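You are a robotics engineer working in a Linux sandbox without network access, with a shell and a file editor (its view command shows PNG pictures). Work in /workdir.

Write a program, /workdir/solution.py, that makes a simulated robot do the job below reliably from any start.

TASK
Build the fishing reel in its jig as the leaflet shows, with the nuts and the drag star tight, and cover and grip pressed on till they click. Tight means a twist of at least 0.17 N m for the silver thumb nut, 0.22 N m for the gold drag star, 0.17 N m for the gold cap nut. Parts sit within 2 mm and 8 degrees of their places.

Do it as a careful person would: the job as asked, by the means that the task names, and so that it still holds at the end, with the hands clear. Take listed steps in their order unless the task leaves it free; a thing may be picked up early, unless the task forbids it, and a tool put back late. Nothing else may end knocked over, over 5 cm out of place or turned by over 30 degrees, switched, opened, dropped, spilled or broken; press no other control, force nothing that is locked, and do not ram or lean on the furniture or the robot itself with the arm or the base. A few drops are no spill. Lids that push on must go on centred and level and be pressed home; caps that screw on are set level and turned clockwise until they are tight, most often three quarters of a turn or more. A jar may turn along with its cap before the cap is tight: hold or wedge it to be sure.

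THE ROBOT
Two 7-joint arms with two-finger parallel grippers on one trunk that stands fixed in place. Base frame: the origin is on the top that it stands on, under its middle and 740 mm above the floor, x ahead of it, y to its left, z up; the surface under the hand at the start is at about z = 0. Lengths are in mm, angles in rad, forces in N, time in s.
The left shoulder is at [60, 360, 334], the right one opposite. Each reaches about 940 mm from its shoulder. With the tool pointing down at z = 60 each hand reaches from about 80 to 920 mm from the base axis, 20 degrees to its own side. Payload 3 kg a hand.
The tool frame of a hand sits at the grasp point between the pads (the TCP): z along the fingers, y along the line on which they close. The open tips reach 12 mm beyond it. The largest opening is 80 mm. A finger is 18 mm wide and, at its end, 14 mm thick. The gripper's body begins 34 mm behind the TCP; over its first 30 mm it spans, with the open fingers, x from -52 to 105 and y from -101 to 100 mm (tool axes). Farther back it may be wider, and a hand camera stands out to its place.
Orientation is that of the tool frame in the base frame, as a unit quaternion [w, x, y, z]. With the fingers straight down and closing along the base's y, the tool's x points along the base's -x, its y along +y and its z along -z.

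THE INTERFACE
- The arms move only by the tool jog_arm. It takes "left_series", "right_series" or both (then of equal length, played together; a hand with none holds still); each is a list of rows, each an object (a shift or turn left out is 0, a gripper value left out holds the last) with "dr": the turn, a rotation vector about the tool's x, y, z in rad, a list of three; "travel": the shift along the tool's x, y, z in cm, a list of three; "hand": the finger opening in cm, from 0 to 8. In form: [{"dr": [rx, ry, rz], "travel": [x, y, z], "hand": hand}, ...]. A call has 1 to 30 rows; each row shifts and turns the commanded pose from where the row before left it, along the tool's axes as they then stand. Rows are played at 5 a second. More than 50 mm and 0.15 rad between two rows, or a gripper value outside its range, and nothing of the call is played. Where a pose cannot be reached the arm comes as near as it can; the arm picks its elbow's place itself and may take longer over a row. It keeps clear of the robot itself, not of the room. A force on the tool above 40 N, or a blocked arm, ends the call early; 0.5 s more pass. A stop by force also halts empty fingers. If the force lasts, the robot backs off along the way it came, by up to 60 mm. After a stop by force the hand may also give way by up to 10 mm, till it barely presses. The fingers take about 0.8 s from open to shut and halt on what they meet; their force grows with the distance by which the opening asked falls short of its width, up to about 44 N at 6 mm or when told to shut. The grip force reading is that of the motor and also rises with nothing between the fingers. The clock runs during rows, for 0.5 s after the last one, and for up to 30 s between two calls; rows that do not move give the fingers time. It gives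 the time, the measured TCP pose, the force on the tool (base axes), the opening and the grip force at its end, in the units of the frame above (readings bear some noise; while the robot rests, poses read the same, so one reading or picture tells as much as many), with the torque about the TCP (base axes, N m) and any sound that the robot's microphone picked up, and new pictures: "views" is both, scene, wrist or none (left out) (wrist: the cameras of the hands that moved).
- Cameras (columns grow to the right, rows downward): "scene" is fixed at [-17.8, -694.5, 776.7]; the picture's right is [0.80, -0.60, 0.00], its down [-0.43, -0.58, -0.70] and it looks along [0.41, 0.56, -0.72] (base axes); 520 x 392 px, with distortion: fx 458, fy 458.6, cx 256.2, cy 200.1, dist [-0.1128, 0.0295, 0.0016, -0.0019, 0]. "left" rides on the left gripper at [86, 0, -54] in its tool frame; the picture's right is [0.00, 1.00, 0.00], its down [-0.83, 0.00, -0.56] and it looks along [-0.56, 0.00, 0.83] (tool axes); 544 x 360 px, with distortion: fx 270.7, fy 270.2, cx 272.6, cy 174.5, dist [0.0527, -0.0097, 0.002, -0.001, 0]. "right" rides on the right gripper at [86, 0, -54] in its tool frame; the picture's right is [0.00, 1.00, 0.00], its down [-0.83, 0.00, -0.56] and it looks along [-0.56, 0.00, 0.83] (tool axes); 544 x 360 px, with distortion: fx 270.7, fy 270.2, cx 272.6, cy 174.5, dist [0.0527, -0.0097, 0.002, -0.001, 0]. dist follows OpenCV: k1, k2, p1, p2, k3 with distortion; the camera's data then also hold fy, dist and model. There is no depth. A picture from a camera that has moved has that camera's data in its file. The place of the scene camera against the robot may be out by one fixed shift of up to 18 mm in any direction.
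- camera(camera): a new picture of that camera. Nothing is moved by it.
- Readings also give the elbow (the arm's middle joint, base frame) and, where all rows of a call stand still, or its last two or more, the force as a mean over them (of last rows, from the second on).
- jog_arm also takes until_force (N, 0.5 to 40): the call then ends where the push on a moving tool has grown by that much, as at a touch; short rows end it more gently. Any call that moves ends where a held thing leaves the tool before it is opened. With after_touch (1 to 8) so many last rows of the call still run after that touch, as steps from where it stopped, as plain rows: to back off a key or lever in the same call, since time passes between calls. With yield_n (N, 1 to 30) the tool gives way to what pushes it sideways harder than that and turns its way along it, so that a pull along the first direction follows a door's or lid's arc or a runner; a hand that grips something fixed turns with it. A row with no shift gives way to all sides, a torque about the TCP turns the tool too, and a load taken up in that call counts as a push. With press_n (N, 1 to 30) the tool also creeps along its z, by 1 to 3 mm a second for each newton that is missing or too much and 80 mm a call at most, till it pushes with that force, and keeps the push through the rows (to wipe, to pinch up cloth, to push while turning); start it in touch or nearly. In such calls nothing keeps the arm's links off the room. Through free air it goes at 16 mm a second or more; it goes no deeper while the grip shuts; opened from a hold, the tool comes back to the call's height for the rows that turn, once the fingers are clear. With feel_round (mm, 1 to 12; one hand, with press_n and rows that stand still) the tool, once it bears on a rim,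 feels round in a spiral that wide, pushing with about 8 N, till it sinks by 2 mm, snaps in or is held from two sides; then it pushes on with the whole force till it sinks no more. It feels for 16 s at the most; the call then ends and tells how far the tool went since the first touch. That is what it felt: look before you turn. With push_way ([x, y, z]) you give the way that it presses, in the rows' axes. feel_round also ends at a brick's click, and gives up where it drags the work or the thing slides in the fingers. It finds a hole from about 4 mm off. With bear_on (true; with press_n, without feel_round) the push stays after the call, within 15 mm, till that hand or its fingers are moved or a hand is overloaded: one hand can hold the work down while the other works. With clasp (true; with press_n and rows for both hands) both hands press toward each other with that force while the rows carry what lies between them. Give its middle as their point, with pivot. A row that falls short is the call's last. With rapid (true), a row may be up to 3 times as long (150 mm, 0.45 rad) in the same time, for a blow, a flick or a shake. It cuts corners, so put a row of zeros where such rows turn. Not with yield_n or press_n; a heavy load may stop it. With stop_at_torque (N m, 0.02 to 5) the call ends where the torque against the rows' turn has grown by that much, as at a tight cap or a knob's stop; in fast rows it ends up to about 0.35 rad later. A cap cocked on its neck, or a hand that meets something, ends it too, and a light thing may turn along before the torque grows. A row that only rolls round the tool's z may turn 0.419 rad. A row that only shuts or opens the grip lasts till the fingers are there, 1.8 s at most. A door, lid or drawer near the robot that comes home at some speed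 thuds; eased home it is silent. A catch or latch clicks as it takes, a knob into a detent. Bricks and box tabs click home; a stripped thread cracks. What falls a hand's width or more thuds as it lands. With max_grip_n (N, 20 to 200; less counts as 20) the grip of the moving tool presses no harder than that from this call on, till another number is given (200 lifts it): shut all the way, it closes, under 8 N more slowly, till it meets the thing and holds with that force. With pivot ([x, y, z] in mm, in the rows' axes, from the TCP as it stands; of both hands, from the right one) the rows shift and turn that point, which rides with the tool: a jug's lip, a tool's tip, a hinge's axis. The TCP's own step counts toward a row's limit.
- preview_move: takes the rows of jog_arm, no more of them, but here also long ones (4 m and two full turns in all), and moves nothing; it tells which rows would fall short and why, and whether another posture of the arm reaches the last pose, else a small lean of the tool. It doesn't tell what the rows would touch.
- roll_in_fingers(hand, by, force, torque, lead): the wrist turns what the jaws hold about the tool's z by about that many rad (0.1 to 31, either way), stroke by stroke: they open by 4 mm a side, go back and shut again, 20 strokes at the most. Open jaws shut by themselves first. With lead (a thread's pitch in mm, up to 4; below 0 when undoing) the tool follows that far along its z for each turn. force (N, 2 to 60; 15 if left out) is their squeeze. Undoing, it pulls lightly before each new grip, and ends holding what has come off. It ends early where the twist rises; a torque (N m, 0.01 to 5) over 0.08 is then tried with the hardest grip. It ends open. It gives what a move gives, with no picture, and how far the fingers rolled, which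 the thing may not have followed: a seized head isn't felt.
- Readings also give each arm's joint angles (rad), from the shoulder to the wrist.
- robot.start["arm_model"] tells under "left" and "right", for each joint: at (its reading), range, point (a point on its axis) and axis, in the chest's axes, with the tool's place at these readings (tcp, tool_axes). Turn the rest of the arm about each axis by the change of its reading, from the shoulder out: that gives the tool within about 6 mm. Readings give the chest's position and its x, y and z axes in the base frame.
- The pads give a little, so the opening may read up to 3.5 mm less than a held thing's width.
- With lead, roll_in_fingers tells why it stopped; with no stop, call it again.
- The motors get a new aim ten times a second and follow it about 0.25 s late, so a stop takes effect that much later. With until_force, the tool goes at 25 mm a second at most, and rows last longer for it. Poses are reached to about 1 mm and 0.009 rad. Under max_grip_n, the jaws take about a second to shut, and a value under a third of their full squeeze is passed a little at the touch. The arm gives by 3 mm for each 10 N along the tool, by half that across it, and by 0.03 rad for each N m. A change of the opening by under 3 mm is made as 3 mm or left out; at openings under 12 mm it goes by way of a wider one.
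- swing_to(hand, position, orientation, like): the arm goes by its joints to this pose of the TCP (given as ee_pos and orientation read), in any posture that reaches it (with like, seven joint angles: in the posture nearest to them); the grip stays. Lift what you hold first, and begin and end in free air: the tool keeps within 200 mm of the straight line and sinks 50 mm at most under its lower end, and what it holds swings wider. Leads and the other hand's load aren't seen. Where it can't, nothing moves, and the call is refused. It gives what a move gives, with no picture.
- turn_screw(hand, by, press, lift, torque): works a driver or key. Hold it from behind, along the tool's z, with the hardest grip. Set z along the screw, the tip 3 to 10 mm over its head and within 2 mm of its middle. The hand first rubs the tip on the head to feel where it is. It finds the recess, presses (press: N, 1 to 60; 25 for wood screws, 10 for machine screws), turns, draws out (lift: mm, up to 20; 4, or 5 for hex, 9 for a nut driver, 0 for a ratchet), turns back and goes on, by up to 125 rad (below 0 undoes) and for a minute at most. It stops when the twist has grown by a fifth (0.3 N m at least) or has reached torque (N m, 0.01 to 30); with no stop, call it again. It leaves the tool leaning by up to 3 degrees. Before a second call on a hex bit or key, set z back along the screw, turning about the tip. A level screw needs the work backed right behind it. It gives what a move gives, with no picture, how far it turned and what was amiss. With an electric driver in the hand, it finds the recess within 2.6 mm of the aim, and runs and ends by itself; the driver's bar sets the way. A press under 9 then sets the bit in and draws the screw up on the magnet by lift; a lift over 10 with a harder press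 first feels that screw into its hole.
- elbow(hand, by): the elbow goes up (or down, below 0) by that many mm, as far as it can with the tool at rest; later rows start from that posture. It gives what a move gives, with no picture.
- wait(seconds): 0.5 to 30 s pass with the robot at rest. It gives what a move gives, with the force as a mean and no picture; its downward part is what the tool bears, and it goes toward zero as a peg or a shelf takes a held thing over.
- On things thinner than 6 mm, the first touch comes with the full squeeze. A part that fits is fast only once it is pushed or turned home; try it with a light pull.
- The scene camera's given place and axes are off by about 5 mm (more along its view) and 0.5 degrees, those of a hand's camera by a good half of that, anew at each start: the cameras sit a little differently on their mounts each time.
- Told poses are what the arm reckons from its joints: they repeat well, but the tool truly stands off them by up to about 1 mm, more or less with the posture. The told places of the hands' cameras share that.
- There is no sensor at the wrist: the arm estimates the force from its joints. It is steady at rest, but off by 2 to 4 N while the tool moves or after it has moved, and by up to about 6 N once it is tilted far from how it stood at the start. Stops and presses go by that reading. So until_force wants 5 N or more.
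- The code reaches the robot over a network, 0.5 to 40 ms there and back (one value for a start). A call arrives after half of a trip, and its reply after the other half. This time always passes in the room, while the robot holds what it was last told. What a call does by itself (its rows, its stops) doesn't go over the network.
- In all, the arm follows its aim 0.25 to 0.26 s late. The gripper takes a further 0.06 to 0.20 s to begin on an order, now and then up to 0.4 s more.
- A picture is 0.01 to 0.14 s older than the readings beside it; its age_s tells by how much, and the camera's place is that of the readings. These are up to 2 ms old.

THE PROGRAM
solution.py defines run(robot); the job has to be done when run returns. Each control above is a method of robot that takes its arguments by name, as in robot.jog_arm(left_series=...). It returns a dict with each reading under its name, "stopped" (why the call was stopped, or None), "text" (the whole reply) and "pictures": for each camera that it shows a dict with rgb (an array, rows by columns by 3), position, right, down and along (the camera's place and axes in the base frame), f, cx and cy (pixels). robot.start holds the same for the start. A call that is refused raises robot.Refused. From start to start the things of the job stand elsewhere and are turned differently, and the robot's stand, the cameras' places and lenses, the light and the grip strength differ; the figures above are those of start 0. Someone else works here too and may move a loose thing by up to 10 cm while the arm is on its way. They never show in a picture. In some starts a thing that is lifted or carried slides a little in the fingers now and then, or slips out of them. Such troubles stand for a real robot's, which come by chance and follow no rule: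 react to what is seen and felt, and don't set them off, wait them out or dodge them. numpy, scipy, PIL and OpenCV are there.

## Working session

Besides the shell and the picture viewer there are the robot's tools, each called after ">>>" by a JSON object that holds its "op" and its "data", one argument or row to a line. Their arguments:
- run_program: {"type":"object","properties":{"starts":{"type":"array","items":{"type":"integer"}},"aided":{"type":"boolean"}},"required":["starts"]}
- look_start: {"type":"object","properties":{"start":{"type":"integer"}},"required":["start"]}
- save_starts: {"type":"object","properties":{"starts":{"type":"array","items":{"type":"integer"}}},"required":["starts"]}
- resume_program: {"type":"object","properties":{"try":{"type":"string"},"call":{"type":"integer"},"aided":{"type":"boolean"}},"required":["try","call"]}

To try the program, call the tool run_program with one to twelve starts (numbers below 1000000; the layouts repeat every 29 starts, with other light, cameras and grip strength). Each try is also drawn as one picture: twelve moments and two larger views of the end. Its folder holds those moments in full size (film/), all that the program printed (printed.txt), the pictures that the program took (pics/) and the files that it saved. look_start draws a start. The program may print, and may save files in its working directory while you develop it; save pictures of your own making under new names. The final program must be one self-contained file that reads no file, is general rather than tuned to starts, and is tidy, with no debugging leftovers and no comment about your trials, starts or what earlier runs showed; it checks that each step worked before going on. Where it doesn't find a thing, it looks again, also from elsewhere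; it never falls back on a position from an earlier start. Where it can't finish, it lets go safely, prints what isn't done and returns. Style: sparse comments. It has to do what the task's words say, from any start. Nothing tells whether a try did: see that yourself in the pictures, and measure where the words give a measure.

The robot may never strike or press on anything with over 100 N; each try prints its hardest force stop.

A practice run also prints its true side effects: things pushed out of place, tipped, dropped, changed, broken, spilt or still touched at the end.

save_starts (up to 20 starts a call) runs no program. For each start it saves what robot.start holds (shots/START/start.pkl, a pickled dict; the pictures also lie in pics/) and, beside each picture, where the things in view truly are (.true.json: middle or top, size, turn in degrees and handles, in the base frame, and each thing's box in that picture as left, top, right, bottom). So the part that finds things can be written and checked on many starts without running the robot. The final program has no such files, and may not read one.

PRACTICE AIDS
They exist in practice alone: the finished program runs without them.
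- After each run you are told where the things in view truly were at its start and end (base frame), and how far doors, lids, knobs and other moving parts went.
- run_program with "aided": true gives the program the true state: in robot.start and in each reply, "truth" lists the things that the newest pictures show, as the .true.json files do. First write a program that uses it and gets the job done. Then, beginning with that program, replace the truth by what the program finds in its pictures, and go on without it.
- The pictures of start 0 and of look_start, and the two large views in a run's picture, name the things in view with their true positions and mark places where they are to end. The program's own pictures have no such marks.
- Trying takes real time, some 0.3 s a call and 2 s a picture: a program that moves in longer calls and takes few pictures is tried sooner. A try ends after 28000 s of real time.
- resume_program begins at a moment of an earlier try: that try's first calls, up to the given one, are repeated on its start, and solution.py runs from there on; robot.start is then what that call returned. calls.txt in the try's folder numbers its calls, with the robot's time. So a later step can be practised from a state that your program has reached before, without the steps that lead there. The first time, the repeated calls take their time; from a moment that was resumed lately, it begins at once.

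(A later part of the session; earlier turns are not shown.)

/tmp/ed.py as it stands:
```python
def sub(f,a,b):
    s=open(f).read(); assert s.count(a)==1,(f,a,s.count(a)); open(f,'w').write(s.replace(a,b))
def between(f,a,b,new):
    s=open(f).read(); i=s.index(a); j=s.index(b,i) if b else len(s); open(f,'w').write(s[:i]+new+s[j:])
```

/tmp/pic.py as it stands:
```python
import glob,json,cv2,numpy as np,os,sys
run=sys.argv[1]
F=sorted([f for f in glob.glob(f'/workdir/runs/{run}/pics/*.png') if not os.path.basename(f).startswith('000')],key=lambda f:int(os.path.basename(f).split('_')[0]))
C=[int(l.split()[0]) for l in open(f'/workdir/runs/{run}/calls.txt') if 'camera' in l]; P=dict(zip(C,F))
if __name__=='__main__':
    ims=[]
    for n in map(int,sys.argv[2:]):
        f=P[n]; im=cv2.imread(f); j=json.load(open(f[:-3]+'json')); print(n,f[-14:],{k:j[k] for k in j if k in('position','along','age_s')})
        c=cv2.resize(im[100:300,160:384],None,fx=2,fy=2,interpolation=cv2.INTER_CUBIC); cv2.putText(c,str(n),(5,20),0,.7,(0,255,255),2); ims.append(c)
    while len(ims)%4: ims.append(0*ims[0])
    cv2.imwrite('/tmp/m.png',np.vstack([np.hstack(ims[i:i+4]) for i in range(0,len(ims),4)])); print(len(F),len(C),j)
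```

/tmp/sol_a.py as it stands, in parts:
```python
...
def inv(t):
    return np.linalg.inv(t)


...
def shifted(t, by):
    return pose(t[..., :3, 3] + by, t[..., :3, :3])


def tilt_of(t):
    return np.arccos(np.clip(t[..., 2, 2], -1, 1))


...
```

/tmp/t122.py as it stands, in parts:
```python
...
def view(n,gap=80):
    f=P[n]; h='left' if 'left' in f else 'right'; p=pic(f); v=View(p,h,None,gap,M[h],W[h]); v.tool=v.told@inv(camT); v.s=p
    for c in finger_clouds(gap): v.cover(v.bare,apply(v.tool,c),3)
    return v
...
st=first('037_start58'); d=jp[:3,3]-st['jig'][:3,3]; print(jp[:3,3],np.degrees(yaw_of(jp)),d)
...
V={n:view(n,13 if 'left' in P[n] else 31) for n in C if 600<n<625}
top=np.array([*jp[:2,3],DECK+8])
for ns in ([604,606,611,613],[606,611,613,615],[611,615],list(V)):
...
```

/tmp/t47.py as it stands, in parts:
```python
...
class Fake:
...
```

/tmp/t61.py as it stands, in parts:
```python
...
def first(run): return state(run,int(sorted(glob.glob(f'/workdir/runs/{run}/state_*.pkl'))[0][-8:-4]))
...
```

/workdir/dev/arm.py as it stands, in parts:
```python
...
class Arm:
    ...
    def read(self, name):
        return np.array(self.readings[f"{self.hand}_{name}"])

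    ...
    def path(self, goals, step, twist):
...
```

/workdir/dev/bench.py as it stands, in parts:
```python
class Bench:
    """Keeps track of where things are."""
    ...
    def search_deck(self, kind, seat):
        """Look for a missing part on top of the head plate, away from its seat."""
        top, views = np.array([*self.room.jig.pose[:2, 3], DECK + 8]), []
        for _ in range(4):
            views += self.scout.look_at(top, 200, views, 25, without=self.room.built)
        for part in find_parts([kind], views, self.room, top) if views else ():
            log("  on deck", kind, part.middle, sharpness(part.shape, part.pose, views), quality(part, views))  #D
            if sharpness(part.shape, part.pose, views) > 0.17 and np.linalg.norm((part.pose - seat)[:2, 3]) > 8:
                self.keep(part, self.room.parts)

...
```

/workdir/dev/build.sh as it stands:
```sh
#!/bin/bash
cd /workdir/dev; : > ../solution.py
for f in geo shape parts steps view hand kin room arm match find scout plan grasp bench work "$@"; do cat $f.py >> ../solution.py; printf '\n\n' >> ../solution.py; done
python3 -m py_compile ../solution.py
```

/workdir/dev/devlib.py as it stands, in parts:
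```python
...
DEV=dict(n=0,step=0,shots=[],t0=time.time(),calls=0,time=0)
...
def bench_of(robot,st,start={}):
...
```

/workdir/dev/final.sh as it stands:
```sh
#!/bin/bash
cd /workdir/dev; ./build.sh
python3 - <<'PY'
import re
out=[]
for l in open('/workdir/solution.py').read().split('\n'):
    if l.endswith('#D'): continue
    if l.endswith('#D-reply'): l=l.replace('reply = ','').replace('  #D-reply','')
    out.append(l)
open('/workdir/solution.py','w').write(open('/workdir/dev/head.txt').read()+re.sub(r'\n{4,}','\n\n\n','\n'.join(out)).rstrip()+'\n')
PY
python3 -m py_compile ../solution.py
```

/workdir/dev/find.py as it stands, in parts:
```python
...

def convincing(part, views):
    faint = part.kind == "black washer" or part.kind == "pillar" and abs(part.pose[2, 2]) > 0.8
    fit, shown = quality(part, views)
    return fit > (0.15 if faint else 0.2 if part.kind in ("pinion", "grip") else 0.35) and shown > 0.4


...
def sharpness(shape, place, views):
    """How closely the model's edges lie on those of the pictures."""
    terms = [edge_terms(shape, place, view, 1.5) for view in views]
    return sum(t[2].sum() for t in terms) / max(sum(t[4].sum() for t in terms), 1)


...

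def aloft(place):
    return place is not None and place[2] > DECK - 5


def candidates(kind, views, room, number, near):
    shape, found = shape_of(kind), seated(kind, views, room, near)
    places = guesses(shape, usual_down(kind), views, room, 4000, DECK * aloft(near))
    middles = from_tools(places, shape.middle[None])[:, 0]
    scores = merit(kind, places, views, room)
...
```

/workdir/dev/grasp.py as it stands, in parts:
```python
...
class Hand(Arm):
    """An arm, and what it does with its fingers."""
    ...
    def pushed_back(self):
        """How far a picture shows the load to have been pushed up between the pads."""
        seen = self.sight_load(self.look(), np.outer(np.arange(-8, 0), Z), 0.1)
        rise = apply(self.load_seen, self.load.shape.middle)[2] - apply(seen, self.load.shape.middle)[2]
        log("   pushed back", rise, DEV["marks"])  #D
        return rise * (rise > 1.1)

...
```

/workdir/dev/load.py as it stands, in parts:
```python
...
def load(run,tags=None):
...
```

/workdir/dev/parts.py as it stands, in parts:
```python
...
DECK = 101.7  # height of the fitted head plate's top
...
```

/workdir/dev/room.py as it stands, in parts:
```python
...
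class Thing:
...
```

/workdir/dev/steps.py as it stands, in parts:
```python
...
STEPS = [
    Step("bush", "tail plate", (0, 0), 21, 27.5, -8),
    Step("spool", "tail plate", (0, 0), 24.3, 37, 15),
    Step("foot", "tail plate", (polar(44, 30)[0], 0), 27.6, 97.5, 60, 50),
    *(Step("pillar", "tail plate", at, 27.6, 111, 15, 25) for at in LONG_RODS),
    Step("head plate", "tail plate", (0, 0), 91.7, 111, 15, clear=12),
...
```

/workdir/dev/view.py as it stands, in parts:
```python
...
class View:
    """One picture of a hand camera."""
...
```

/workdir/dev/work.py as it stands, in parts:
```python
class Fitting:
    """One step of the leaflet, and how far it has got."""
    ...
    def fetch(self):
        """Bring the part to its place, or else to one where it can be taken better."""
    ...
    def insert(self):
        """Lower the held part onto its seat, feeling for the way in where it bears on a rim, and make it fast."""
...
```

```bash
cd /workdir/dev; cat > /tmp/e3.py <<'E'
import sys; sys.path.insert(0,'/tmp')
from ed import *
sub('find.py','''def aloft(place):
    return place is not None and place[2] > DECK - 5


''','')
sub('find.py','''def convincing(part, views):
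''','''def aloft(place):
    return place is not None and place[2] > DECK - 5


def convincing(part, views):
    if aloft(part.middle) and sharpness(part.shape, part.pose, views) < 0.23:
        return False
''')
sub('bench.py','''            if sharpness(part.shape, part.pose, views) > 0.17 and np.linalg.norm((part.pose - seat)[:2, 3]) > 8:''','''            if aloft(part.middle) and np.linalg.norm((part.pose - seat)[:2, 3]) > 8:''')
E
python3 /tmp/e3.py; ./build.sh devlib devrun; cat > /tmp/t124.py <<'E'
src=open('/tmp/t61.py').read().split("if __name__")[0]; exec(src)
def view_of(s):
    v=View(s,s['hand'],s['tool'],s['gap'],s['mount'],s['white']); v.s=s; v.bare=np.unpackbits(s['bare']).reshape(360,544); v.free=v.bare.copy(); return v
for run in sys.argv[1:]:
    bench=bench_of(object(),first(run)); arm=bench.arms[0]
    for step in (6,7,15,17):
        S=[s for f in sorted(glob.glob(f'/workdir/runs/{run}/shots_{step:02d}_*.pkl')) for s in pickle.load(open(f,'rb')) if any(t=='held' for t,_ in s['notes'])]
        if len(S)<2: continue
        a,b=S[-2:]; k,p=[th for t,th in a['notes'] if t=='held'][0][0]; arm.load=Thing(k,p); arm.look=lambda: view_of(b); out=[]
        for d in (0,1.5,2.5,4,6):
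            arm.load_seen=shifted(inv(a['tool'])@p,d*Z); out.append(round(float(arm.pushed_back()),1))
        print(run,k,out,flush=True)
E
(python3 /tmp/t124.py 037_start58 037_start60 037_start59 035_start32 035_start74 > /tmp/a.txt 2>&1 & python3 /tmp/t124.py 037_start67 037_start69 037_start71 037_start75 035_start63 > /tmp/b.txt 2>&1; wait); cat /tmp/a.txt /tmp/b.txt
```

```text
037_start58 nut [-0.0, 1.7, 2.7, 4.3, 6.3]
037_start58 nut [-0.0, 1.3, 2.3, 3.6, 5.6]
037_start58 star [-0.0, 1.7, 2.7, 4.3, 6.3]
037_start58 cap [-0.0, 1.3, 2.3, 3.9, 5.9]
037_start60 nut [-0.0, 1.8, 2.8, 4.4, 6.4]
037_start60 nut [-0.0, 0.0, 2.0, 3.4, 5.4]
037_start60 star [-0.0, 1.6, 2.6, 4.5, 6.5]
037_start60 cap [-0.0, 1.2, 2.2, 3.8, 5.8]
037_start59 nut [-0.0, 0.0, 1.3, 3.0, 5.0]
037_start59 nut [-0.0, 0.0, 2.3, 3.7, 5.7]
037_start59 star [-0.0, 1.7, 2.7, 4.0, 6.0]
037_start59 cap [-0.0, 1.1, 2.1, 3.6, 5.6]
035_start32 nut [-0.0, 1.5, 2.5, 3.4, 5.4]
035_start32 nut [-0.0, 1.3, 2.3, 4.0, 6.0]
035_start32 star [-0.0, 0.0, 2.6, 4.5, 6.5]
035_start32 cap [-0.0, 1.3, 2.3, 3.7, 5.7]
035_start74 nut [-0.0, 1.1, 2.1, 3.5, 5.5]
035_start74 nut [-0.0, 1.6, 2.6, 4.0, 6.0]
035_start74 star [-0.0, 1.5, 2.5, 3.9, 5.9]
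035_start74 cap [-0.0, 1.3, 2.3, 3.8, 5.8]
037_start67 nut [-0.0, 1.3, 2.3, 4.5, 6.5]
037_start67 nut [-0.0, 1.6, 2.6, 4.0, 6.0]
037_start67 star [0.0, 2.6, 3.6, 4.8, 6.8]
037_start67 cap [0.0, 1.6, 2.6, 4.1, 6.1]
037_start69 nut [-0.0, 1.2, 2.2, 3.8, 5.8]
037_start69 nut [-0.0, 1.4, 2.4, 4.0, 6.0]
037_start69 star [0.0, 1.9, 2.9, 4.5, 6.5]
037_start69 cap [-0.0, 1.1, 2.1, 3.6, 5.6]
037_start71 nut [-0.0, 1.2, 2.2, 3.8, 5.8]
037_start71 nut [0.0, 1.7, 2.7, 4.1, 6.1]
037_start71 star [0.0, 2.0, 3.0, 4.6, 6.6]
037_start71 cap [0.0, 1.5, 2.5, 4.1, 6.1]
037_start75 nut [0.0, 0.0, 2.0, 3.3, 5.3]
037_start75 nut [0.0, 1.6, 2.6, 4.1, 6.1]
037_start75 star [-0.0, 1.6, 2.6, 4.0, 6.0]
037_start75 cap [-0.0, 1.4, 2.4, 3.9, 5.9]
035_start63 nut [0.0, 1.7, 2.7, 4.1, 6.1]
035_start63 nut [0.0, 1.7, 2.7, 4.1, 6.1]
035_start63 star [-0.0, 1.6, 2.6, 3.9, 5.9]
035_start63 cap [-0.0, 1.3, 2.3, 3.9, 5.9]
```

```bash
cd /workdir/dev; cat /tmp/t47.py | head -60; cat fake.py
```

```text
# dry run of the flow with a kinematic stand-in, from a recorded state
import os; os.makedirs('/tmp/dry',exist_ok=True); os.chdir('/tmp/dry'); open('log.txt','w')
exec(open('/workdir/solution.py').read())
_fh=Fitting.find_host
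def _f2(s,*a):
    try: _fh(s,*a)
    except Trouble: pass
Fitting.find_host=_f2
class Fake:
    class Refused(Exception): pass
    def __init__(s,rd):
        s.r=dict(rd,stopped=None,text=''); s.r.pop('heard',None); s.ch={h:Chain(rd['arm_model'][h],np.array(rd['chest position']),rd['chest axes']) for h in('left','right')}; s.w=25; s.n=0
    def set(s,h,q,T=None):
        T=s.ch[h].forward(q)[0][0] if T is None else T
        s.r.update({h+'_joint angles':list(q),h+'_ee_pos':list(T[:3,3]),h+'_orientation':Rotation.from_matrix(T[:3,:3]).as_quat(scalar_first=True)}); return dict(s.r)
    def swing_to(s,hand,position,orientation,like): return s.set(hand,np.array(like),pose(position,Rotation.from_quat(orientation,scalar_first=True).as_matrix()))
    def wait(s,seconds): return dict(s.r)
    def jog_arm(s,**kw):
        stop=None
        for h in('left','right'):
            if h+'_series' not in kw: continue
            q=np.array(s.r[h+'_joint angles']); P=pose(kw.get('pivot',(0,0,0))); T=pose(s.r[h+'_ee_pos'],Rotation.from_quat(s.r[h+'_orientation'],scalar_first=True).as_matrix())
            for r in kw[h+'_series']:
                assert np.linalg.norm(r.get('dr',[0,0,0]))<=(0.45 if kw.get('rapid') else 0.15),r
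                T=T@P@pose(np.array(r.get('travel',[0,0,0]))*10,turn(r.get('dr',[0,0,0])))@inv(P)
                if 'hand' in r: s.r[h+'_finger_gap']=r['hand']*10 or s.w
                q=s.ch[h].solve(T,q,rounds=6)[0][0]
                if 'stop_at_torque' in kw:
                    s.n+=1
                    if s.n>25: stop='torque'; break
            s.set(h,q,T)
        return dict(s.r,stopped=stop)
    def camera(s,camera):
        T=pose(s.r[camera+'_ee_pos'],Rotation.from_quat(s.r[camera+'_orientation'],scalar_first=True).as_matrix()); R=T[:3,:3]
        return dict(s.r,pictures={camera:dict(rgb=np.random.default_rng(0).integers(60,90,(360,544,3)).astype(np.uint8),position=apply(T,CAMERA),right=R@Y,down=R@np.cross(CAMERA_AXIS,Y),along=R@CAMERA_AXIS,f=270,cx=272,cy=175)})
for run,call in (('014_start2',401),('026_start2',1649),('026_start2',2138),('026_start2',1577)):
    st=pickle.load(open(f'/workdir/runs/{run}/state_{call:04d}.pkl','rb')); F=Fake(st['rd']); bench=bench_of(F,st); f=Fitting(STEPS[st['step']],bench)
    part=f.part=next(p for p in bench.room.parts if p.kind==f.kind)
    for _ in range(2):
        plan,direct=f.choose(part); F.w=plan.width; arm=plan.arm; part.pose=plan.pick@inv(plan.hold); arm.grip(plan.gap)
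        bench.stereo(arm,shifted(plan.pick,Z*HOVER),plan.pick_joints,part.middle,[part]); arm.take(part,plan.hold,plan.width); arm.move(shifted(arm.aim,Z*HOVER))
        if direct: break
        f.set_down(arm)
    f.plan,f.twin=plan,inv(f.seat)@plan.goal
    if f.step.finish=='screw':
        low=arm.lower; arm.lower=lambda h:low(h+6.5*THREADS[f.kind][0])
    f.mount(); print(f.kind,plan.cost,f.fast,f.locate([])[1]); f.regrip(shifted(f.seat,Z*4)); f.recover(); retire(arm)
print(open('log.txt').read()[:9000])
open('log.txt','w')
f.verify(); print(f.left_at, bench.missing); print(open('log.txt').read()[:3000])
# dev: kinematic stand-in for the robot, for dry runs
import pickle,glob,json
class Fake:
    class Refused(Exception): pass
    def __init__(s,k):
        s.start=pickle.load(open(f'/workdir/shots/{k}/start.pkl','rb')); s.r=dict(s.start); s.n=0
        s.ch={h:Chain(s.start['arm_model'][h],np.array(s.start['chest position']),s.start['chest axes']) for h in('left','right')}
        s.truth=[t for f in glob.glob(f'/workdir/shots/{k}/pics/*.true.json') for t in json.load(open(f))['things']]+[dict(name='reel tail plate',centre=[285,0,60])]
        s.r['stopped']=None
    def set(s,h,q):
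        T=s.ch[h].forward(q)[0][0]; s.n+=1
        s.r.update({h+'_joint angles':list(q),h+'_ee_pos':list(T[:3,3]),h+'_orientation':Rotation.from_matrix(T[:3,:3]).as_quat(scalar_first=True)}); return dict(s.r)
    def swing_to(s,hand,position,orientation,like): return s.set(hand,np.array(like))
    def jog_arm(s,**kw):
        for h in('left','right'):
            q=np.array(s.r[h+'_joint angles']); T=s.ch[h].forward(q)[0][0]
            for r in kw.get(h+'_series',[]):
                T=T@pose(np.array(r.get('travel',[0,0,0]))*10,turn(r.get('dr',[0,0,0])))
                if 'hand' in r: s.r[h+'_finger_gap']=r['hand']*10
                q=s.ch[h].solve(T,q,rounds=8)[0][0]
            s.set(h,q)
        return dict(s.r)
    def camera(s,camera): return dict(s.r,truth=s.truth)
```

```bash
cd /workdir/dev; cat > /tmp/t125.py <<'E'
exec(open('/tmp/t122.py').read().split("top=np.array")[0])
s=open('/tmp/t47.py').read(); exec(s[s.index('class Fake'):s.index('for run,call in')])
open('log.txt','w')
F=Fake(st['rd']); 
for a in bench.arms: a.robot=F
import itertools; cyc=itertools.cycle([606,611,613,615])
def lk(self):
    v=view(next(cyc),13); v.rec=dict(notes=[]); return v
Arm.look=lk; Hand.sight_load=lambda s,*a:(DEV.update(marks=0),s.load_seen)[1]; Bench.review=lambda *a:None
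bench.missing=['nut']; f=Fitting(STEPS[7],bench); f.fetch(); print(bench.missing,[(p.kind,p.middle) for p in room.parts if p.kind=='nut'])
f.fetch(); print([(p.kind,p.middle,np.degrees(tilt_of(p.pose))) for p in room.parts if p.kind=='nut'])
print(open('log.txt').read()[:3000])
E
sed -i 's#/tmp/dry#/tmp/dry47#g' /tmp/t47.py; (python3 /tmp/t47.py > /tmp/a.txt 2>&1 & python3 /tmp/t125.py > /tmp/b.txt 2>&1; wait); grep -v "stroke\|push " /tmp/a.txt | cut -c1-200 | head -40; tail -5 /tmp/a.txt | cut -c1-200; cat /tmp/b.txt | cut -c1-250
```

```text
nut 0.5206851531955118 True False
star 2.748113850908323 False False
grip 1.0593751986133533 False False
cover 4.249718289077988 False True
[11]   gap 25.00 25 0.00 (0.00 -0.00 -0.00) (1.00 1.10 -0.40)
[17]    held (-0.01 0.12 -0.07) px 0.38 (0.06 -0.08 -0.08 -0.08) true <-97.6 2.8 135.5 y-68.0 t0>
[17]   host frame (0.03 -0.04 0.16) (0.02 0.00 -0.00) (0.24 0.20 0.21 0.17 0.18) yaw -0.53 <2.8 -1.9 33.8 y-96.0 t4>
[19]    held (-0.01 0.12 -0.07) px 0.38 (0.06 -0.08 -0.08 -0.07) true <-97.6 2.9 118.5 y-68.0 t0>
[20]    lower 0.00 (1.00 1.10 -0.40) False {'arm_model': {'left': {'at': [0.35709, -0.05201, 0.07522, 2.20837, 0.00419, 0.98506, 0.43022], 'range': [[-2.86234, 2.86234], [-1.72788, 1.72788], [-2.86234
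[21]    pushed back 0.07 (0.06 -0.06 -0.09 -0.08)
[21]   inserted (0.00 0.00 6.50) drop 0.00 inside 7.30
[21]   screw (0.00 88.00) 6.50 (1.09 0.12 0.00 2.56 -0.00 0.47 -1.00)
[162]   host frame (-0.12 -0.02 -0.03) (-0.00 -0.01 -0.01) (0.24 0.24 0.24 0.24 0.23) yaw -0.54 <2.9 -1.9 33.9 y-96.0 t4>
[162]   check (0.00 4.50 6.00 7.50) (0.00 0.00 0.00 0.00) 0 (0.00 0.00 0.00) true <-50.4 83.6 -101.7 y-68.0 t0>
[168]   gap 25.00 25 0.00 (-0.00 0.00 0.00) (1.00 1.10 -0.40)
[170]    lower 0.00 (1.00 1.10 -0.40) False {'arm_model': {'left': {'at': [0.35709, -0.05201, 0.07522, 2.20837, 0.00419, 0.98506, 0.43022], 'range': [[-2.86234, 2.86234], [-1.72788, 1.72788], [-2.8623
[171]    pushed back 0.07 (0.05 -0.07 -0.09 -0.08)
[171]   inserted (-0.00 -0.00 6.50) drop 0.00 inside 7.30
[171]   screw (0.00 88.00) 6.50 (1.09 0.12 0.00 2.56 -0.00 0.47 -1.00)
[246]
None ['cover']
[1099]   host frame (-0.08 -0.01 0.03) (0.02 0.01 -0.04) (0.25 0.21 0.21 0.18 0.17) yaw -2.12 <0.4 -0.5 -0.2 y-93.0 t0>
[1099]   check (-0.11 3.05 11.94 9.00 6.06) (0.29 0.33 0.27 0.27 0.28) 0 (-0.00 -0.06 -0.11) true <159.0 -7.1 -101.1 y-144.0 t0>
[1105]   host frame (-0.01 -0.07 0.01) (0.02 0.00 0.04) (0.24 0.21 0.21 0.17 0.17) yaw -2.08 <0.4 -0.4 -0.2 y-93.0 t0>
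[1105]   check (0.00 7.54 9.00 6.06) (0.31 0.28 0.26 0.21) 0 (0.04 -0.02 0.00) true <159.0 -7.1 -101.2 y-144.0 t0>

[1099]   host frame (-0.08 -0.01 0.03) (0.02 0.01 -0.04) (0.25 0.21 0.21 0.18 0.17) yaw -2.12 <0.4 -0.5 -0.2 y-93.0 t0>
[1099]   check (-0.11 3.05 11.94 9.00 6.06) (0.29 0.33 0.27 0.27 0.28) 0 (-0.00 -0.06 -0.11) true <159.0 -7.1 -101.1 y-144.0 t0>
[1105]   host frame (-0.01 -0.07 0.01) (0.02 0.00 0.04) (0.24 0.21 0.21 0.17 0.17) yaw -2.08 <0.4 -0.4 -0.2 y-93.0 t0>
[1105]   check (0.00 7.54 9.00 6.06) (0.31 0.28 0.26 0.21) 0 (0.04 -0.02 0.00) true <159.0 -7.1 -101.2 y-144.0 t0>

[284.96  99.88  -0.  ] -0.06498438254318441 [ 0.15 98.81 -0.  ]
[604, 606, 611, 613, 615, 617, 619, 621, 626, 628, 632, 634, 636, 639]
[] [('nut', array([239.39,  88.14, 114.43]))]
[('nut', array([165.  , -20.12,  12.6 ]), 89.99999999999999)]
[6]   on deck nut (239.39 88.14 114.43) 0.31 (0.70 3.37)
[9] plan nut (239.32 88.01 114.68) 92.13 <-18.3 201.0 -105.7 y52.0 t22> False 5.50 right drop 0.00 hold (6.00 0.00 7.50) lean 75.00 cpu 52.49
[15]   there? 0.66 0.66 0.89 False 0
[15]   pick shift (0.05 -0.10 -0.40) tilt 92.36 <-18.4 201.1 -105.3 y52.0 t22> q (0.73 1.92) (0.34 0.27 0.32 0.27 0.34)
[18]   gap 25.00 25 0.10 (-0.00 0.00 0.00) (-1.30 -2.00 1.80)
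[22]    held (0.00 0.00 0.00) px 0.00 0 true <193.8 72.5 221.8 y52.0 t22>
[24]   set down (158.00 -20.12 12.60) -2.00
```

```bash
cd /workdir/dev; ./final.sh; python3 /tmp/lint.py; cp ../solution.py final_v2.py; diff final_v1.py final_v2.py | grep '^>' | cut -c1-150
```

```text
unused globals ['run']
unused attrs set()
never loaded ['run']
unused local likelier {'row'}
unused func run
max line 140 10
> DECK = 101.7  # height of the fitted head plate's top
>     *(Step("nut", "frame", at, DECK, 110.5, finish="screw") for at in LONG_RODS),
>     Step("pinion", "frame", (0, 0), DECK, 116, 30, 3),
>     Step("gear", "frame", SHAFT, DECK, 150, 30, 20),
>     Step("cover", "frame", SHAFT, DECK, 116, 15, finish="click"),
>     def screen(self, things, target=None, level=-np.inf):
>         """Leave out the pixels of these things' pieces over the level, or only of those that may hide the target."""
>         limit, level = (np.linalg.norm(target.middle - self.eye), target.points[:, 2].min() + 2) if target else (np.inf, level)
> def aloft(place):
>     return place is not None and place[2] > DECK - 5
> 
> 
>     if aloft(part.middle) and sharpness(part.shape, part.pose, views) < 0.23:
>         return False
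> def guesses(shape, usual, views, room, count, level):
>     """Random resting places, not under the level, that put a point of the body on a pixel of its material."""
>             rise = spots[which, 2] - lowest[which]
>             height = points = rise + level
>                 height = rise + np.maximum(room.floor(points), level) + RANDOM.exponential(2, len(which))
>     over_deck = corners[..., 2].min(1) - DECK
>     gap = np.where(over_deck > -15, over_deck, (corners[..., 2] - room.floor(corners, -3)).min(1))
>     places = guesses(shape, usual_down(kind), views, room, 4000, DECK * aloft(near))
>         scores[np.linalg.norm(middles - near, axis=1) > (55 if aloft(near) else 15 + shape.radius / 2)] = -np.inf
>     region = lattice(*(room.mat + [[0, 10], [-12, -12]]).T, [0]).reshape(-1, 3)
>     if aloft(near):
>         ring = circle(62, *room.jig.pose[:2, 3])
>         region = np.vstack([np.c_[ring, np.full(len(ring), DECK + rise)] for rise in (0, 30)])
>         view.screen(room.things(), level=DECK + 2 if aloft(near) else -np.inf)
>         view.cover(outside, region, 0)
>     def pushed_back(self):
>         """How far a picture shows the load to have been pushed up between the pads."""
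>         seen = self.sight_load(self.look(), np.outer(np.arange(-8, 0), Z), 0.1)
>         rise = apply(self.load_seen, self.load.shape.middle)[2] - apply(seen, self.load.shape.middle)[2]
>         return rise * (rise > 1.1)
> 
>         """Go straight down to the height, or till the load bears on something."""
>                 break
>     def search_deck(self, kind, seat):
>         """Look for a missing part on top of the head plate, away from its seat."""
>         top, views = np.array([*self.room.jig.pose[:2, 3], DECK + 8]), []
>         for _ in range(4):
>             views += self.scout.look_at(top, 200, views, 25, without=self.room.built)
>         for part in find_parts([kind], views, self.room, top) if views else ():
>             if aloft(part.middle) and np.linalg.norm((part.pose - seat)[:2, 3]) > 8:
>                 self.keep(part, self.room.parts)
> 
>             if self.step.seat >= DECK:
>                 self.bench.search_deck(self.kind, self.seat)
>             arm.lower(tool[2, 3] + release)
>             if arm.tool[2, 3] + (finish == "screw" and arm.pushed_back()) < inside or not arm.feel(tool[:2, 3]):
```

>>> {"op": "run_program", "data": {
  "starts": [24,25,26,27,28],
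  "aided": false
}}

```text
start 24: the program ran to its end; ended at 2830 s after 1100 calls; force stops 0; side effects: none; picture: runs/040_start24/film.png
truly, at the start (base frame, mm): green braid spool middle [463.0, 502.0, 46.0], turned -131.0 degrees; reel foot middle [364.0, 615.0, 13.0], turned -134.0 degrees; frame pillar middle [233.0, 410.0, 42.0], turned -90.0 degrees; frame pillar middle [233.0, 355.0, 42.0], turned -90.0 degrees; reel head plate middle [320.0, 289.0, 48.0], turned 178.0 degrees; brass main gear middle [182.0, -39.0, 11.0], turned 114.0 degrees; black drag washer middle [300.0, 10.0, 19.0], turned -90.0 degrees; steel drag washer middle [300.0, -60.0, 20.0], turned -90.0 degrees; black drag washer middle [300.0, -130.0, 19.0], turned -90.0 degrees; flanged drag sleeve middle [138.0, 102.0, 9.0], turned -29.0 degrees; crank arm middle [157.0, -216.0, 15.0], turned 45.0 degrees; silver thumb nut middle [160.0, 259.0, 7.0], turned -55.0 degrees; black gear cover middle [369.0, 176.0, 13.0], turned 6.0 degrees; gold drag star middle [500.0, -196.0, 6.0], turned -130.0 degrees; gold cap nut middle [236.0, -144.0, 17.0], turned 116.0 degrees; black crank grip middle [289.0, -319.0, 16.0], turned 162.0 degrees
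truly, at the end (base frame, mm): green braid spool middle [235.0, 150.0, 70.0], turned -40.0 degrees; reel foot middle [279.0, 149.0, 60.0], turned 88.0 degrees; reel head plate middle [234.0, 151.0, 129.0], turned -92.0 degrees; brass main gear middle [182.0, -39.0, 11.0], turned 114.0 degrees; black drag washer middle [300.0, 10.0, 19.0], turned -90.0 degrees; steel drag washer middle [300.0, -60.0, 20.0], turned -90.0 degrees; black drag washer middle [300.0, -130.0, 19.0], turned -90.0 degrees; flanged drag sleeve middle [138.0, 102.0, 9.0], turned -29.0 degrees; crank arm middle [157.0, -216.0, 15.0], turned 45.0 degrees; silver thumb nut middle [221.0, 192.0, 109.0], turned 104.0 degrees; silver thumb nut middle [160.0, 259.0, 7.0], turned -55.0 degrees; black gear cover middle [369.0, 176.0, 13.0], turned 6.0 degrees; gold drag star middle [500.0, -196.0, 6.0], turned -130.0 degrees; gold cap nut middle [236.0, -144.0, 17.0], turned 116.0 degrees; black crank grip middle [289.0, -319.0, 16.0], turned 162.0 degrees
Fitting the foot: the pillar seems to have been moved. Trying again.
Fitting the foot: the pillar seems to have been moved. Trying again.
Fitting the nut: the nut cannot be taken hold of. Trying again.
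Fitting the nut: the nut cannot be taken hold of. Trying again.
Fitting the nut: the nut cannot be taken hold of. Trying again.
Fitting the nut: the nut cannot be taken hold of. Trying again.
Fitting the nut: the nut cannot be taken hold of. Trying again.
Fitting the nut: the nut cannot be taken hold of. Trying again.
Fitting the nut: the nut cannot be taken hold of. Trying again.
Fitting the nut: the nut cannot be taken hold of. Trying again.
Fitting the nut: the nut cannot be taken hold of. Trying again.
Fitting the nut: the nut cannot be taken hold of. Trying again.
Fitting the nut: the nut cannot be taken hold of. Trying again.
Fitting the nut: the nut cannot be taken hold of. Trying again.
Fitting the nut: the nut cannot be taken hold of. Trying again.
Fitting the nut: the nut cannot be taken hold of. Trying again.
Fitting the nut: the nut cannot be taken hold of. Trying again.
Fitting the nut: the nut cannot be taken hold of. Trying again.
Fitting the nut: the nut cannot be taken hold of. Trying again.
Fitting the nut: the nut cannot be taken hold of. Trying again.
Fitting the nut: the nut cannot be taken hold of. Trying again.
Fitting the nut: the nut cannot be taken hold of. Trying again.
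Fitting the nut: the nut cannot be taken hold of. Trying again.
Fitting the nut: the nut cannot be taken hold of. Trying again.
Fitting the nut: the nut cannot be taken hold of. Trying again.
Fitting the nut: the nut cannot be taken hold of. Trying again.
Stopped: the nut cannot be taken hold of. Not done: nut, pinion, gear, black washer, steel washer, black washer, sleeve, cover, star, crank, cap, grip.

start 25: the program ran to its end; ended at 2174 s after 1405 calls; force stops 0; side effects: none; picture: runs/040_start25/film.png
truly, at the start (base frame, mm): green braid spool middle [195.0, 253.0, 46.0], turned 17.0 degrees; reel foot middle [334.0, 538.0, 20.0], turned -22.0 degrees; frame pillar middle [283.0, 360.0, 42.0], turned -90.0 degrees; frame pillar middle [283.0, 305.0, 42.0], turned -90.0 degrees; reel head plate middle [395.0, 246.0, 48.0], turned 85.0 degrees; steel pinion middle [473.0, 79.0, 6.0], turned 160.0 degrees; brass main gear middle [427.0, 48.0, 5.0], turned 85.0 degrees; black drag washer middle [343.0, -53.0, 19.0], turned -89.0 degrees; steel drag washer middle [344.0, -123.0, 20.0], turned -89.0 degrees; black drag washer middle [346.0, -193.0, 19.0], turned -89.0 degrees; crank arm middle [516.0, -229.0, 15.0], turned -152.0 degrees; silver thumb nut middle [489.0, 409.0, 7.0], turned -157.0 degrees; silver thumb nut middle [474.0, 508.0, 9.0], turned 115.0 degrees; black gear cover middle [413.0, -130.0, 23.0], turned 131.0 degrees; gold drag star middle [340.0, -268.0, 16.0], turned -24.0 degrees; gold cap nut middle [409.0, -318.0, 17.0], turned -112.0 degrees
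truly, at the end (base frame, mm): green braid spool middle [285.0, 99.0, 70.0], turned 103.0 degrees; reel foot middle [329.0, 101.0, 60.0], turned 93.0 degrees; frame pillar middle [272.0, 57.0, 60.0], turned -56.0 degrees; reel head plate middle [285.0, 99.0, 129.0], turned -87.0 degrees; flanged drag sleeve middle [260.0, 98.0, 128.0], turned -154.0 degrees; crank arm middle [283.0, 99.0, 166.0], turned -88.0 degrees; silver thumb nut middle [268.0, 139.0, 109.0], turned -144.0 degrees; silver thumb nut middle [272.0, 57.0, 109.0], turned -59.0 degrees; black gear cover middle [267.0, 98.0, 114.0], turned -87.0 degrees; gold drag star middle [260.0, 100.0, 143.0], turned 86.0 degrees; gold cap nut middle [260.0, 97.0, 166.0], turned 64.0 degrees; black crank grip middle [322.0, 100.0, 175.0], turned 24.0 degrees
Fitting the star: the star seems to have been moved. Trying again.
The reel is built.

start 26: the program ran to its end; ended at 1752 s after 1201 calls; force stops 0; side effects: none; picture: runs/040_start26/film.png
truly, at the start (base frame, mm): brass spool bush middle [418.0, 102.0, 8.0], turned -173.0 degrees; green braid spool middle [356.0, 499.0, 46.0], turned -91.0 degrees; reel foot middle [272.0, 460.0, 25.0], turned -112.0 degrees; frame pillar middle [291.0, 302.0, 42.0], turned -91.0 degrees; frame pillar middle [290.0, 247.0, 42.0], turned -91.0 degrees; reel head plate middle [389.0, 311.0, 48.0], turned 37.0 degrees; brass main gear middle [417.0, -123.0, 15.0], turned 178.0 degrees; black drag washer middle [350.0, -90.0, 19.0], turned -90.0 degrees; steel drag washer middle [350.0, -160.0, 20.0], turned -90.0 degrees; black drag washer middle [350.0, -230.0, 19.0], turned -90.0 degrees; flanged drag sleeve middle [211.0,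 -180.0, 9.0], turned 3.0 degrees; crank arm middle [284.0, -366.0, 25.0], turned -86.0 degrees; silver thumb nut middle [348.0, 418.0, 17.0], turned 154.0 degrees; silver thumb nut middle [232.0, 269.0, 7.0], turned -123.0 degrees; black gear cover middle [559.0, -216.0, 13.0], turned -89.0 degrees; gold drag star middle [258.0, -91.0, 16.0], turned -122.0 degrees
truly, at the end (base frame, mm): green braid spool middle [286.0, 50.0, 70.0], turned -66.0 degrees; reel foot middle [272.0, 460.0, 25.0], turned -112.0 degrees; frame pillar middle [291.0, 302.0, 42.0], turned -91.0 degrees; frame pillar middle [290.0, 247.0, 42.0], turned -91.0 degrees; reel head plate middle [389.0, 311.0, 48.0], turned 37.0 degrees; steel pinion middle [382.0, 110.0, 6.0], turned 12.0 degrees; brass main gear middle [417.0, -123.0, 15.0], turned 178.0 degrees; black drag washer middle [350.0, -90.0, 19.0], turned -90.0 degrees; steel drag washer middle [350.0, -160.0, 20.0], turned -90.0 degrees; black drag washer middle [350.0, -230.0, 19.0], turned -90.0 degrees; flanged drag sleeve middle [211.0, -180.0, 9.0], turned 3.0 degrees; crank arm middle [284.0, -366.0, 25.0], turned -86.0 degrees; silver thumb nut middle [348.0, 418.0, 17.0], turned 154.0 degrees; silver thumb nut middle [232.0, 269.0, 7.0], turned -123.0 degrees; black gear cover middle [559.0, -216.0, 13.0], turned -89.0 degrees; gold drag star middle [258.0, -91.0, 16.0], turned -122.0 degrees
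Stopped: the foot does not go into its place. Not done: foot, pillar, pillar, head plate, nut, nut, pinion, gear, black washer, steel washer, black washer, sleeve, cover, star, crank, cap, grip.

start 27: the program ran to its end; ended at 2124 s after 1302 calls; force stops 0; side effects: none; picture: runs/040_start27/film.png
truly, at the start (base frame, mm): brass spool bush middle [226.0, 163.0, 8.0], turned -60.0 degrees; green braid spool middle [355.0, 385.0, 56.0], turned -137.0 degrees; reel foot middle [143.0, 229.0, 13.0], turned -149.0 degrees; frame pillar middle [283.0, 260.0, 42.0], turned -90.0 degrees; frame pillar middle [283.0, 205.0, 42.0], turned -90.0 degrees; reel head plate middle [404.0, 150.0, 48.0], turned -55.0 degrees; steel pinion middle [170.0, -99.0, 6.0], turned 54.0 degrees; brass main gear middle [385.0, -46.0, 5.0], turned 97.0 degrees; black drag washer middle [350.0, -140.0, 19.0], turned -90.0 degrees; steel drag washer middle [350.0, -210.0, 20.0], turned -90.0 degrees; black drag washer middle [350.0, -280.0, 19.0], turned -90.0 degrees; flanged drag sleeve middle [196.0, -239.0, 9.0], turned -4.0 degrees; crank arm middle [341.0, -453.0, 15.0], turned -70.0 degrees; silver thumb nut middle [511.0, 358.0, 7.0], turned -48.0 degrees; silver thumb nut middle [213.0, 418.0, 7.0], turned 161.0 degrees; black gear cover middle [291.0, -349.0, 23.0], turned 69.0 degrees
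truly, at the end (base frame, mm): green braid spool middle [285.0, -1.0, 70.0], turned 52.0 degrees; reel foot middle [329.0, 1.0, 60.0], turned -87.0 degrees; frame pillar middle [268.0, 39.0, 60.0], turned -148.0 degrees; frame pillar middle [272.0, -43.0, 60.0], turned -90.0 degrees; reel head plate middle [285.0, -1.0, 129.0], turned -87.0 degrees; flanged drag sleeve middle [260.0, -3.0, 128.0], turned -8.0 degrees; crank arm middle [283.0, -1.0, 166.0], turned -87.0 degrees; silver thumb nut middle [268.0, 40.0, 109.0], turned -58.0 degrees; silver thumb nut middle [272.0, -43.0, 109.0], turned 65.0 degrees; black gear cover middle [267.0, -2.0, 114.0], turned -89.0 degrees; gold drag star middle [260.0, 0.0, 143.0], turned 87.0 degrees; gold cap nut middle [260.0, -2.0, 166.0], turned 110.0 degrees; black crank grip middle [321.0, 1.0, 175.0], turned -166.0 degrees
Fitting the bush: the pillar was moved. Trying again.
Fitting the pillar: the pillar was moved. Trying again.
The reel is built.

start 28: the program ran to its end; ended at 2247 s after 1424 calls; force stops 0; side effects: none; picture: runs/040_start28/film.png
truly, at the start (base frame, mm): brass spool bush middle [317.0, 354.0, 18.0], turned 173.0 degrees; green braid spool middle [498.0, 486.0, 46.0], turned -26.0 degrees; reel foot middle [255.0, 479.0, 28.0], turned -165.0 degrees; frame pillar middle [283.0, 360.0, 42.0], turned -90.0 degrees; frame pillar middle [283.0, 305.0, 42.0], turned -90.0 degrees; reel head plate middle [78.0, 155.0, 38.0], turned 3.0 degrees; steel pinion middle [277.0, -391.0, 6.0], turned -80.0 degrees; brass main gear middle [540.0, -179.0, 5.0], turned -50.0 degrees; black drag washer middle [350.0, -40.0, 19.0], turned -90.0 degrees; steel drag washer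 middle [350.0, -110.0, 20.0], turned -90.0 degrees; black drag washer middle [350.0, -180.0, 19.0], turned -90.0 degrees; flanged drag sleeve middle [236.0, 0.0, 14.0], turned -64.0 degrees; crank arm middle [297.0, -272.0, 25.0], turned -155.0 degrees; silver thumb nut middle [495.0, 386.0, 7.0], turned -120.0 degrees; black gear cover middle [462.0, -288.0, 23.0], turned 130.0 degrees; gold drag star middle [424.0, 99.0, 6.0], turned 44.0 degrees
truly, at the end (base frame, mm): green braid spool middle [285.0, 99.0, 70.0], turned 151.0 degrees; reel foot middle [330.0, 102.0, 60.0], turned -87.0 degrees; frame pillar middle [272.0, 57.0, 60.0], turned -47.0 degrees; reel head plate middle [285.0, 99.0, 129.0], turned -88.0 degrees; flanged drag sleeve middle [260.0, 98.0, 128.0], turned 19.0 degrees; crank arm middle [283.0, 100.0, 166.0], turned -87.0 degrees; silver thumb nut middle [268.0, 140.0, 109.0], turned -92.0 degrees; silver thumb nut middle [272.0, 57.0, 109.0], turned 40.0 degrees; black gear cover middle [267.0, 99.0, 114.0], turned -87.0 degrees; gold drag star middle [261.0, 97.0, 143.0], turned -47.0 degrees; gold cap nut middle [260.0, 98.0, 166.0], turned -108.0 degrees; black crank grip middle [322.0, 102.0, 175.0], turned 147.0 degrees
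Fitting the foot: the left arm does not keep to its way. Trying again.
Fitting the foot: the left arm does not keep to its way. Trying again.
Fitting the head plate: the head plate does not go in. Trying again.
Fitting the star: the star slipped out. Trying again.
The reel is built.
```

View /workdir/runs/040_start24/film.png

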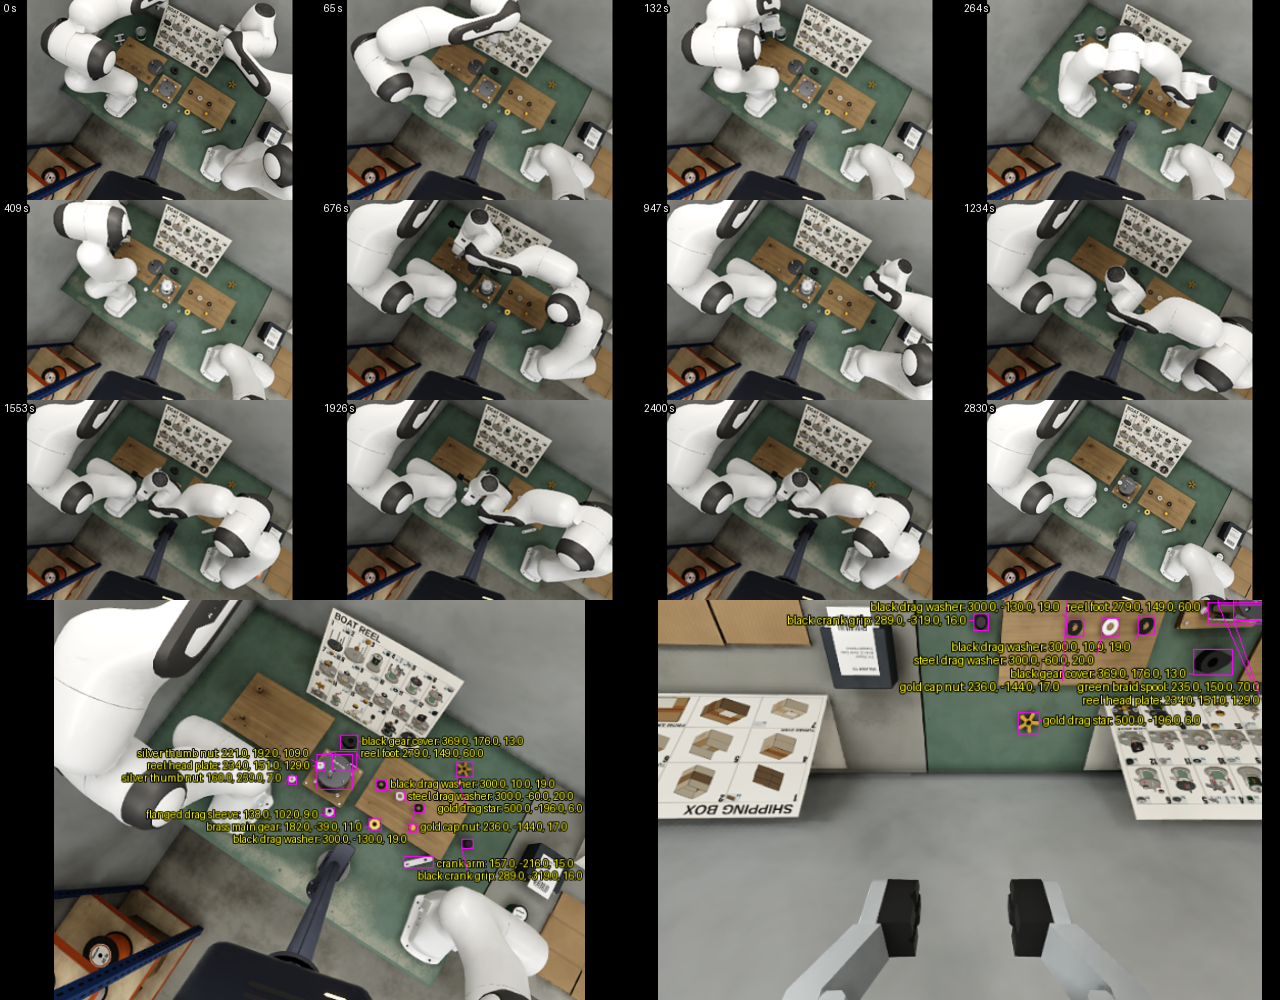

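View /workdir/runs/040_start26/film.png

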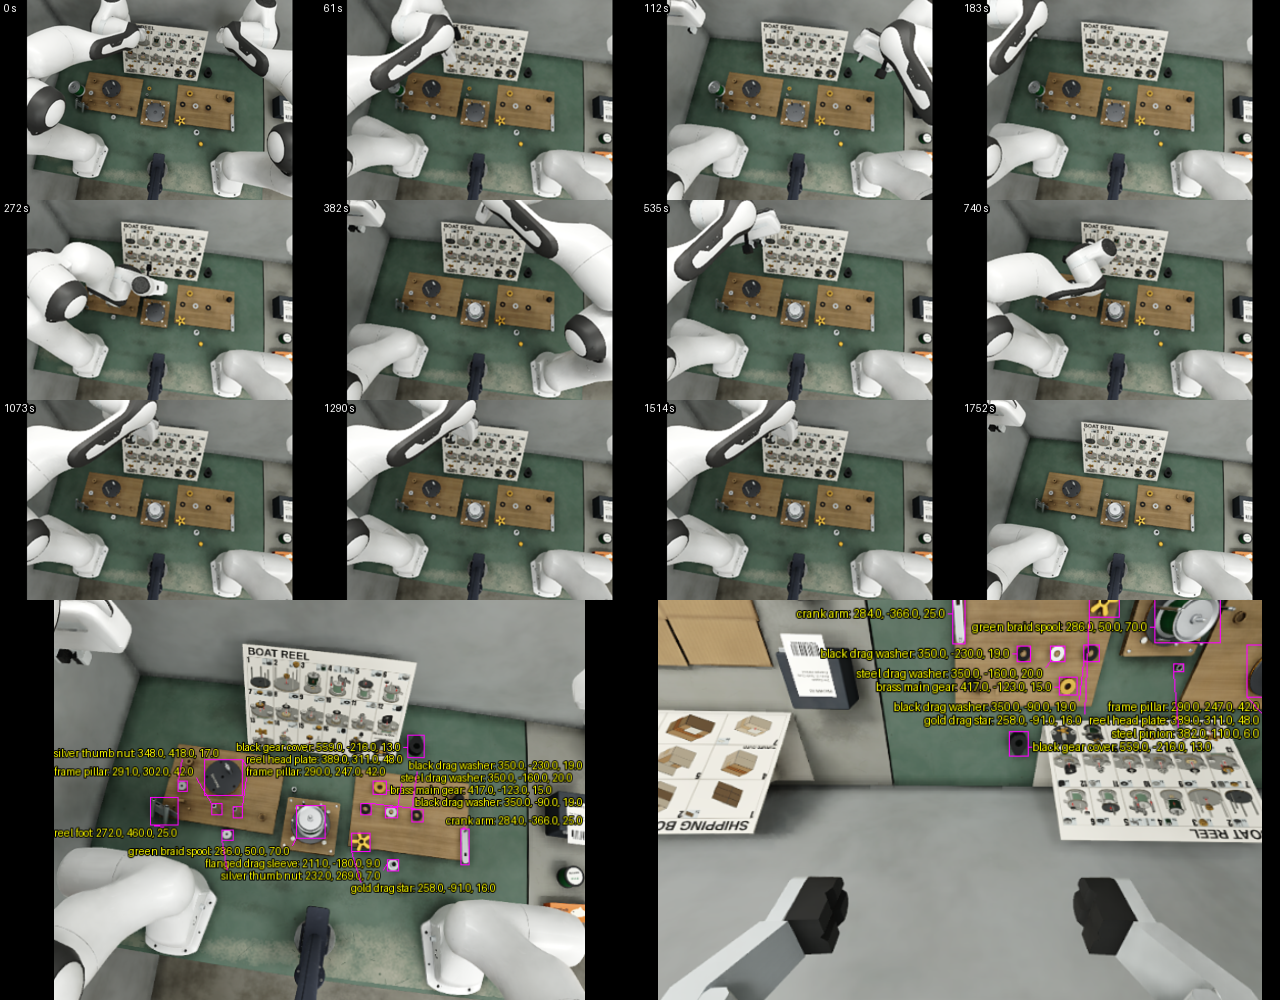

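```bash
cd /workdir; ls runs/040_start26/film; grep -c camera runs/040_start26/calls.txt; awk '{print $4}' runs/040_start26/calls.txt | cut -c1 | tr -d '\n' | fold -w 100
```

```text
00_0s.png
01_61s.png
02_112s.png
03_183s.png
04_272s.png
05_382s.png
06_535s.png
07_740s.png
08_1073s.png
09_1290s.png
10_1514s.png
11_1752s.png
481
jjssscscsscscssscscscscscsssscscscsscscscscscscscscsscssscscscscscscsscsscscscsscscscscssscssscscscs
cscscsscscscsscssscscscscscscscsscsscscscscsscssscjsscsscjjjcjsssscssscjcjjjsscsscssscscscjscscjjjcj
ssscscjcjjjscscsscscsssscscscsssscssscscscscscsscscssscscscscscscsscsscscscsscscscscssscssscscscscsc
scsscscscsscssscscscscscscscscsscscscscssscscscscscscsscsscsscscssscscsscsscsscscscscsscscscscssscsc
scscscsscscssscscscscscscsscsscscscsscscscscssscssscscscscscscsscscscsscssscscscscscscscscsscscscscs
sscscscscscsscsscscscscssscscsscsscsscscscscsscscscscssscscscscscsscscssscscscscscscsscsscscscsscscs
cscssscssscscscscscscsscscscsscssscscscscscscscscsscscscscssscscscscsscscsscsscsscscssscscsscsscsscs
cscscsscscscscssscscscscscsscscssscscscscscscsscsscscscsscscscscssscssscscscscscscsscscscsscssscscsc
scscscscsscsscscscscssscscscscscscsscsscsscscssscscsscsscsscscscscsscscscscssscscscscscsscscssscscsc
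scscscsscsscscscsscscscscssscssscscscscscscsscscscsscssscscscscscscscscsscscscscssscscscscsscscsscss
csscscssscscsscsscsscscscscsscscscscssscscscscscsscscssscscscscscscsscsscscscsscscscscssscssscscscsc
scscsscscscsscssscscscscscscscscsscscscscssscscscscsscscsscsscsscscssscscsscsscsscscscscsscscscscwws
s
```

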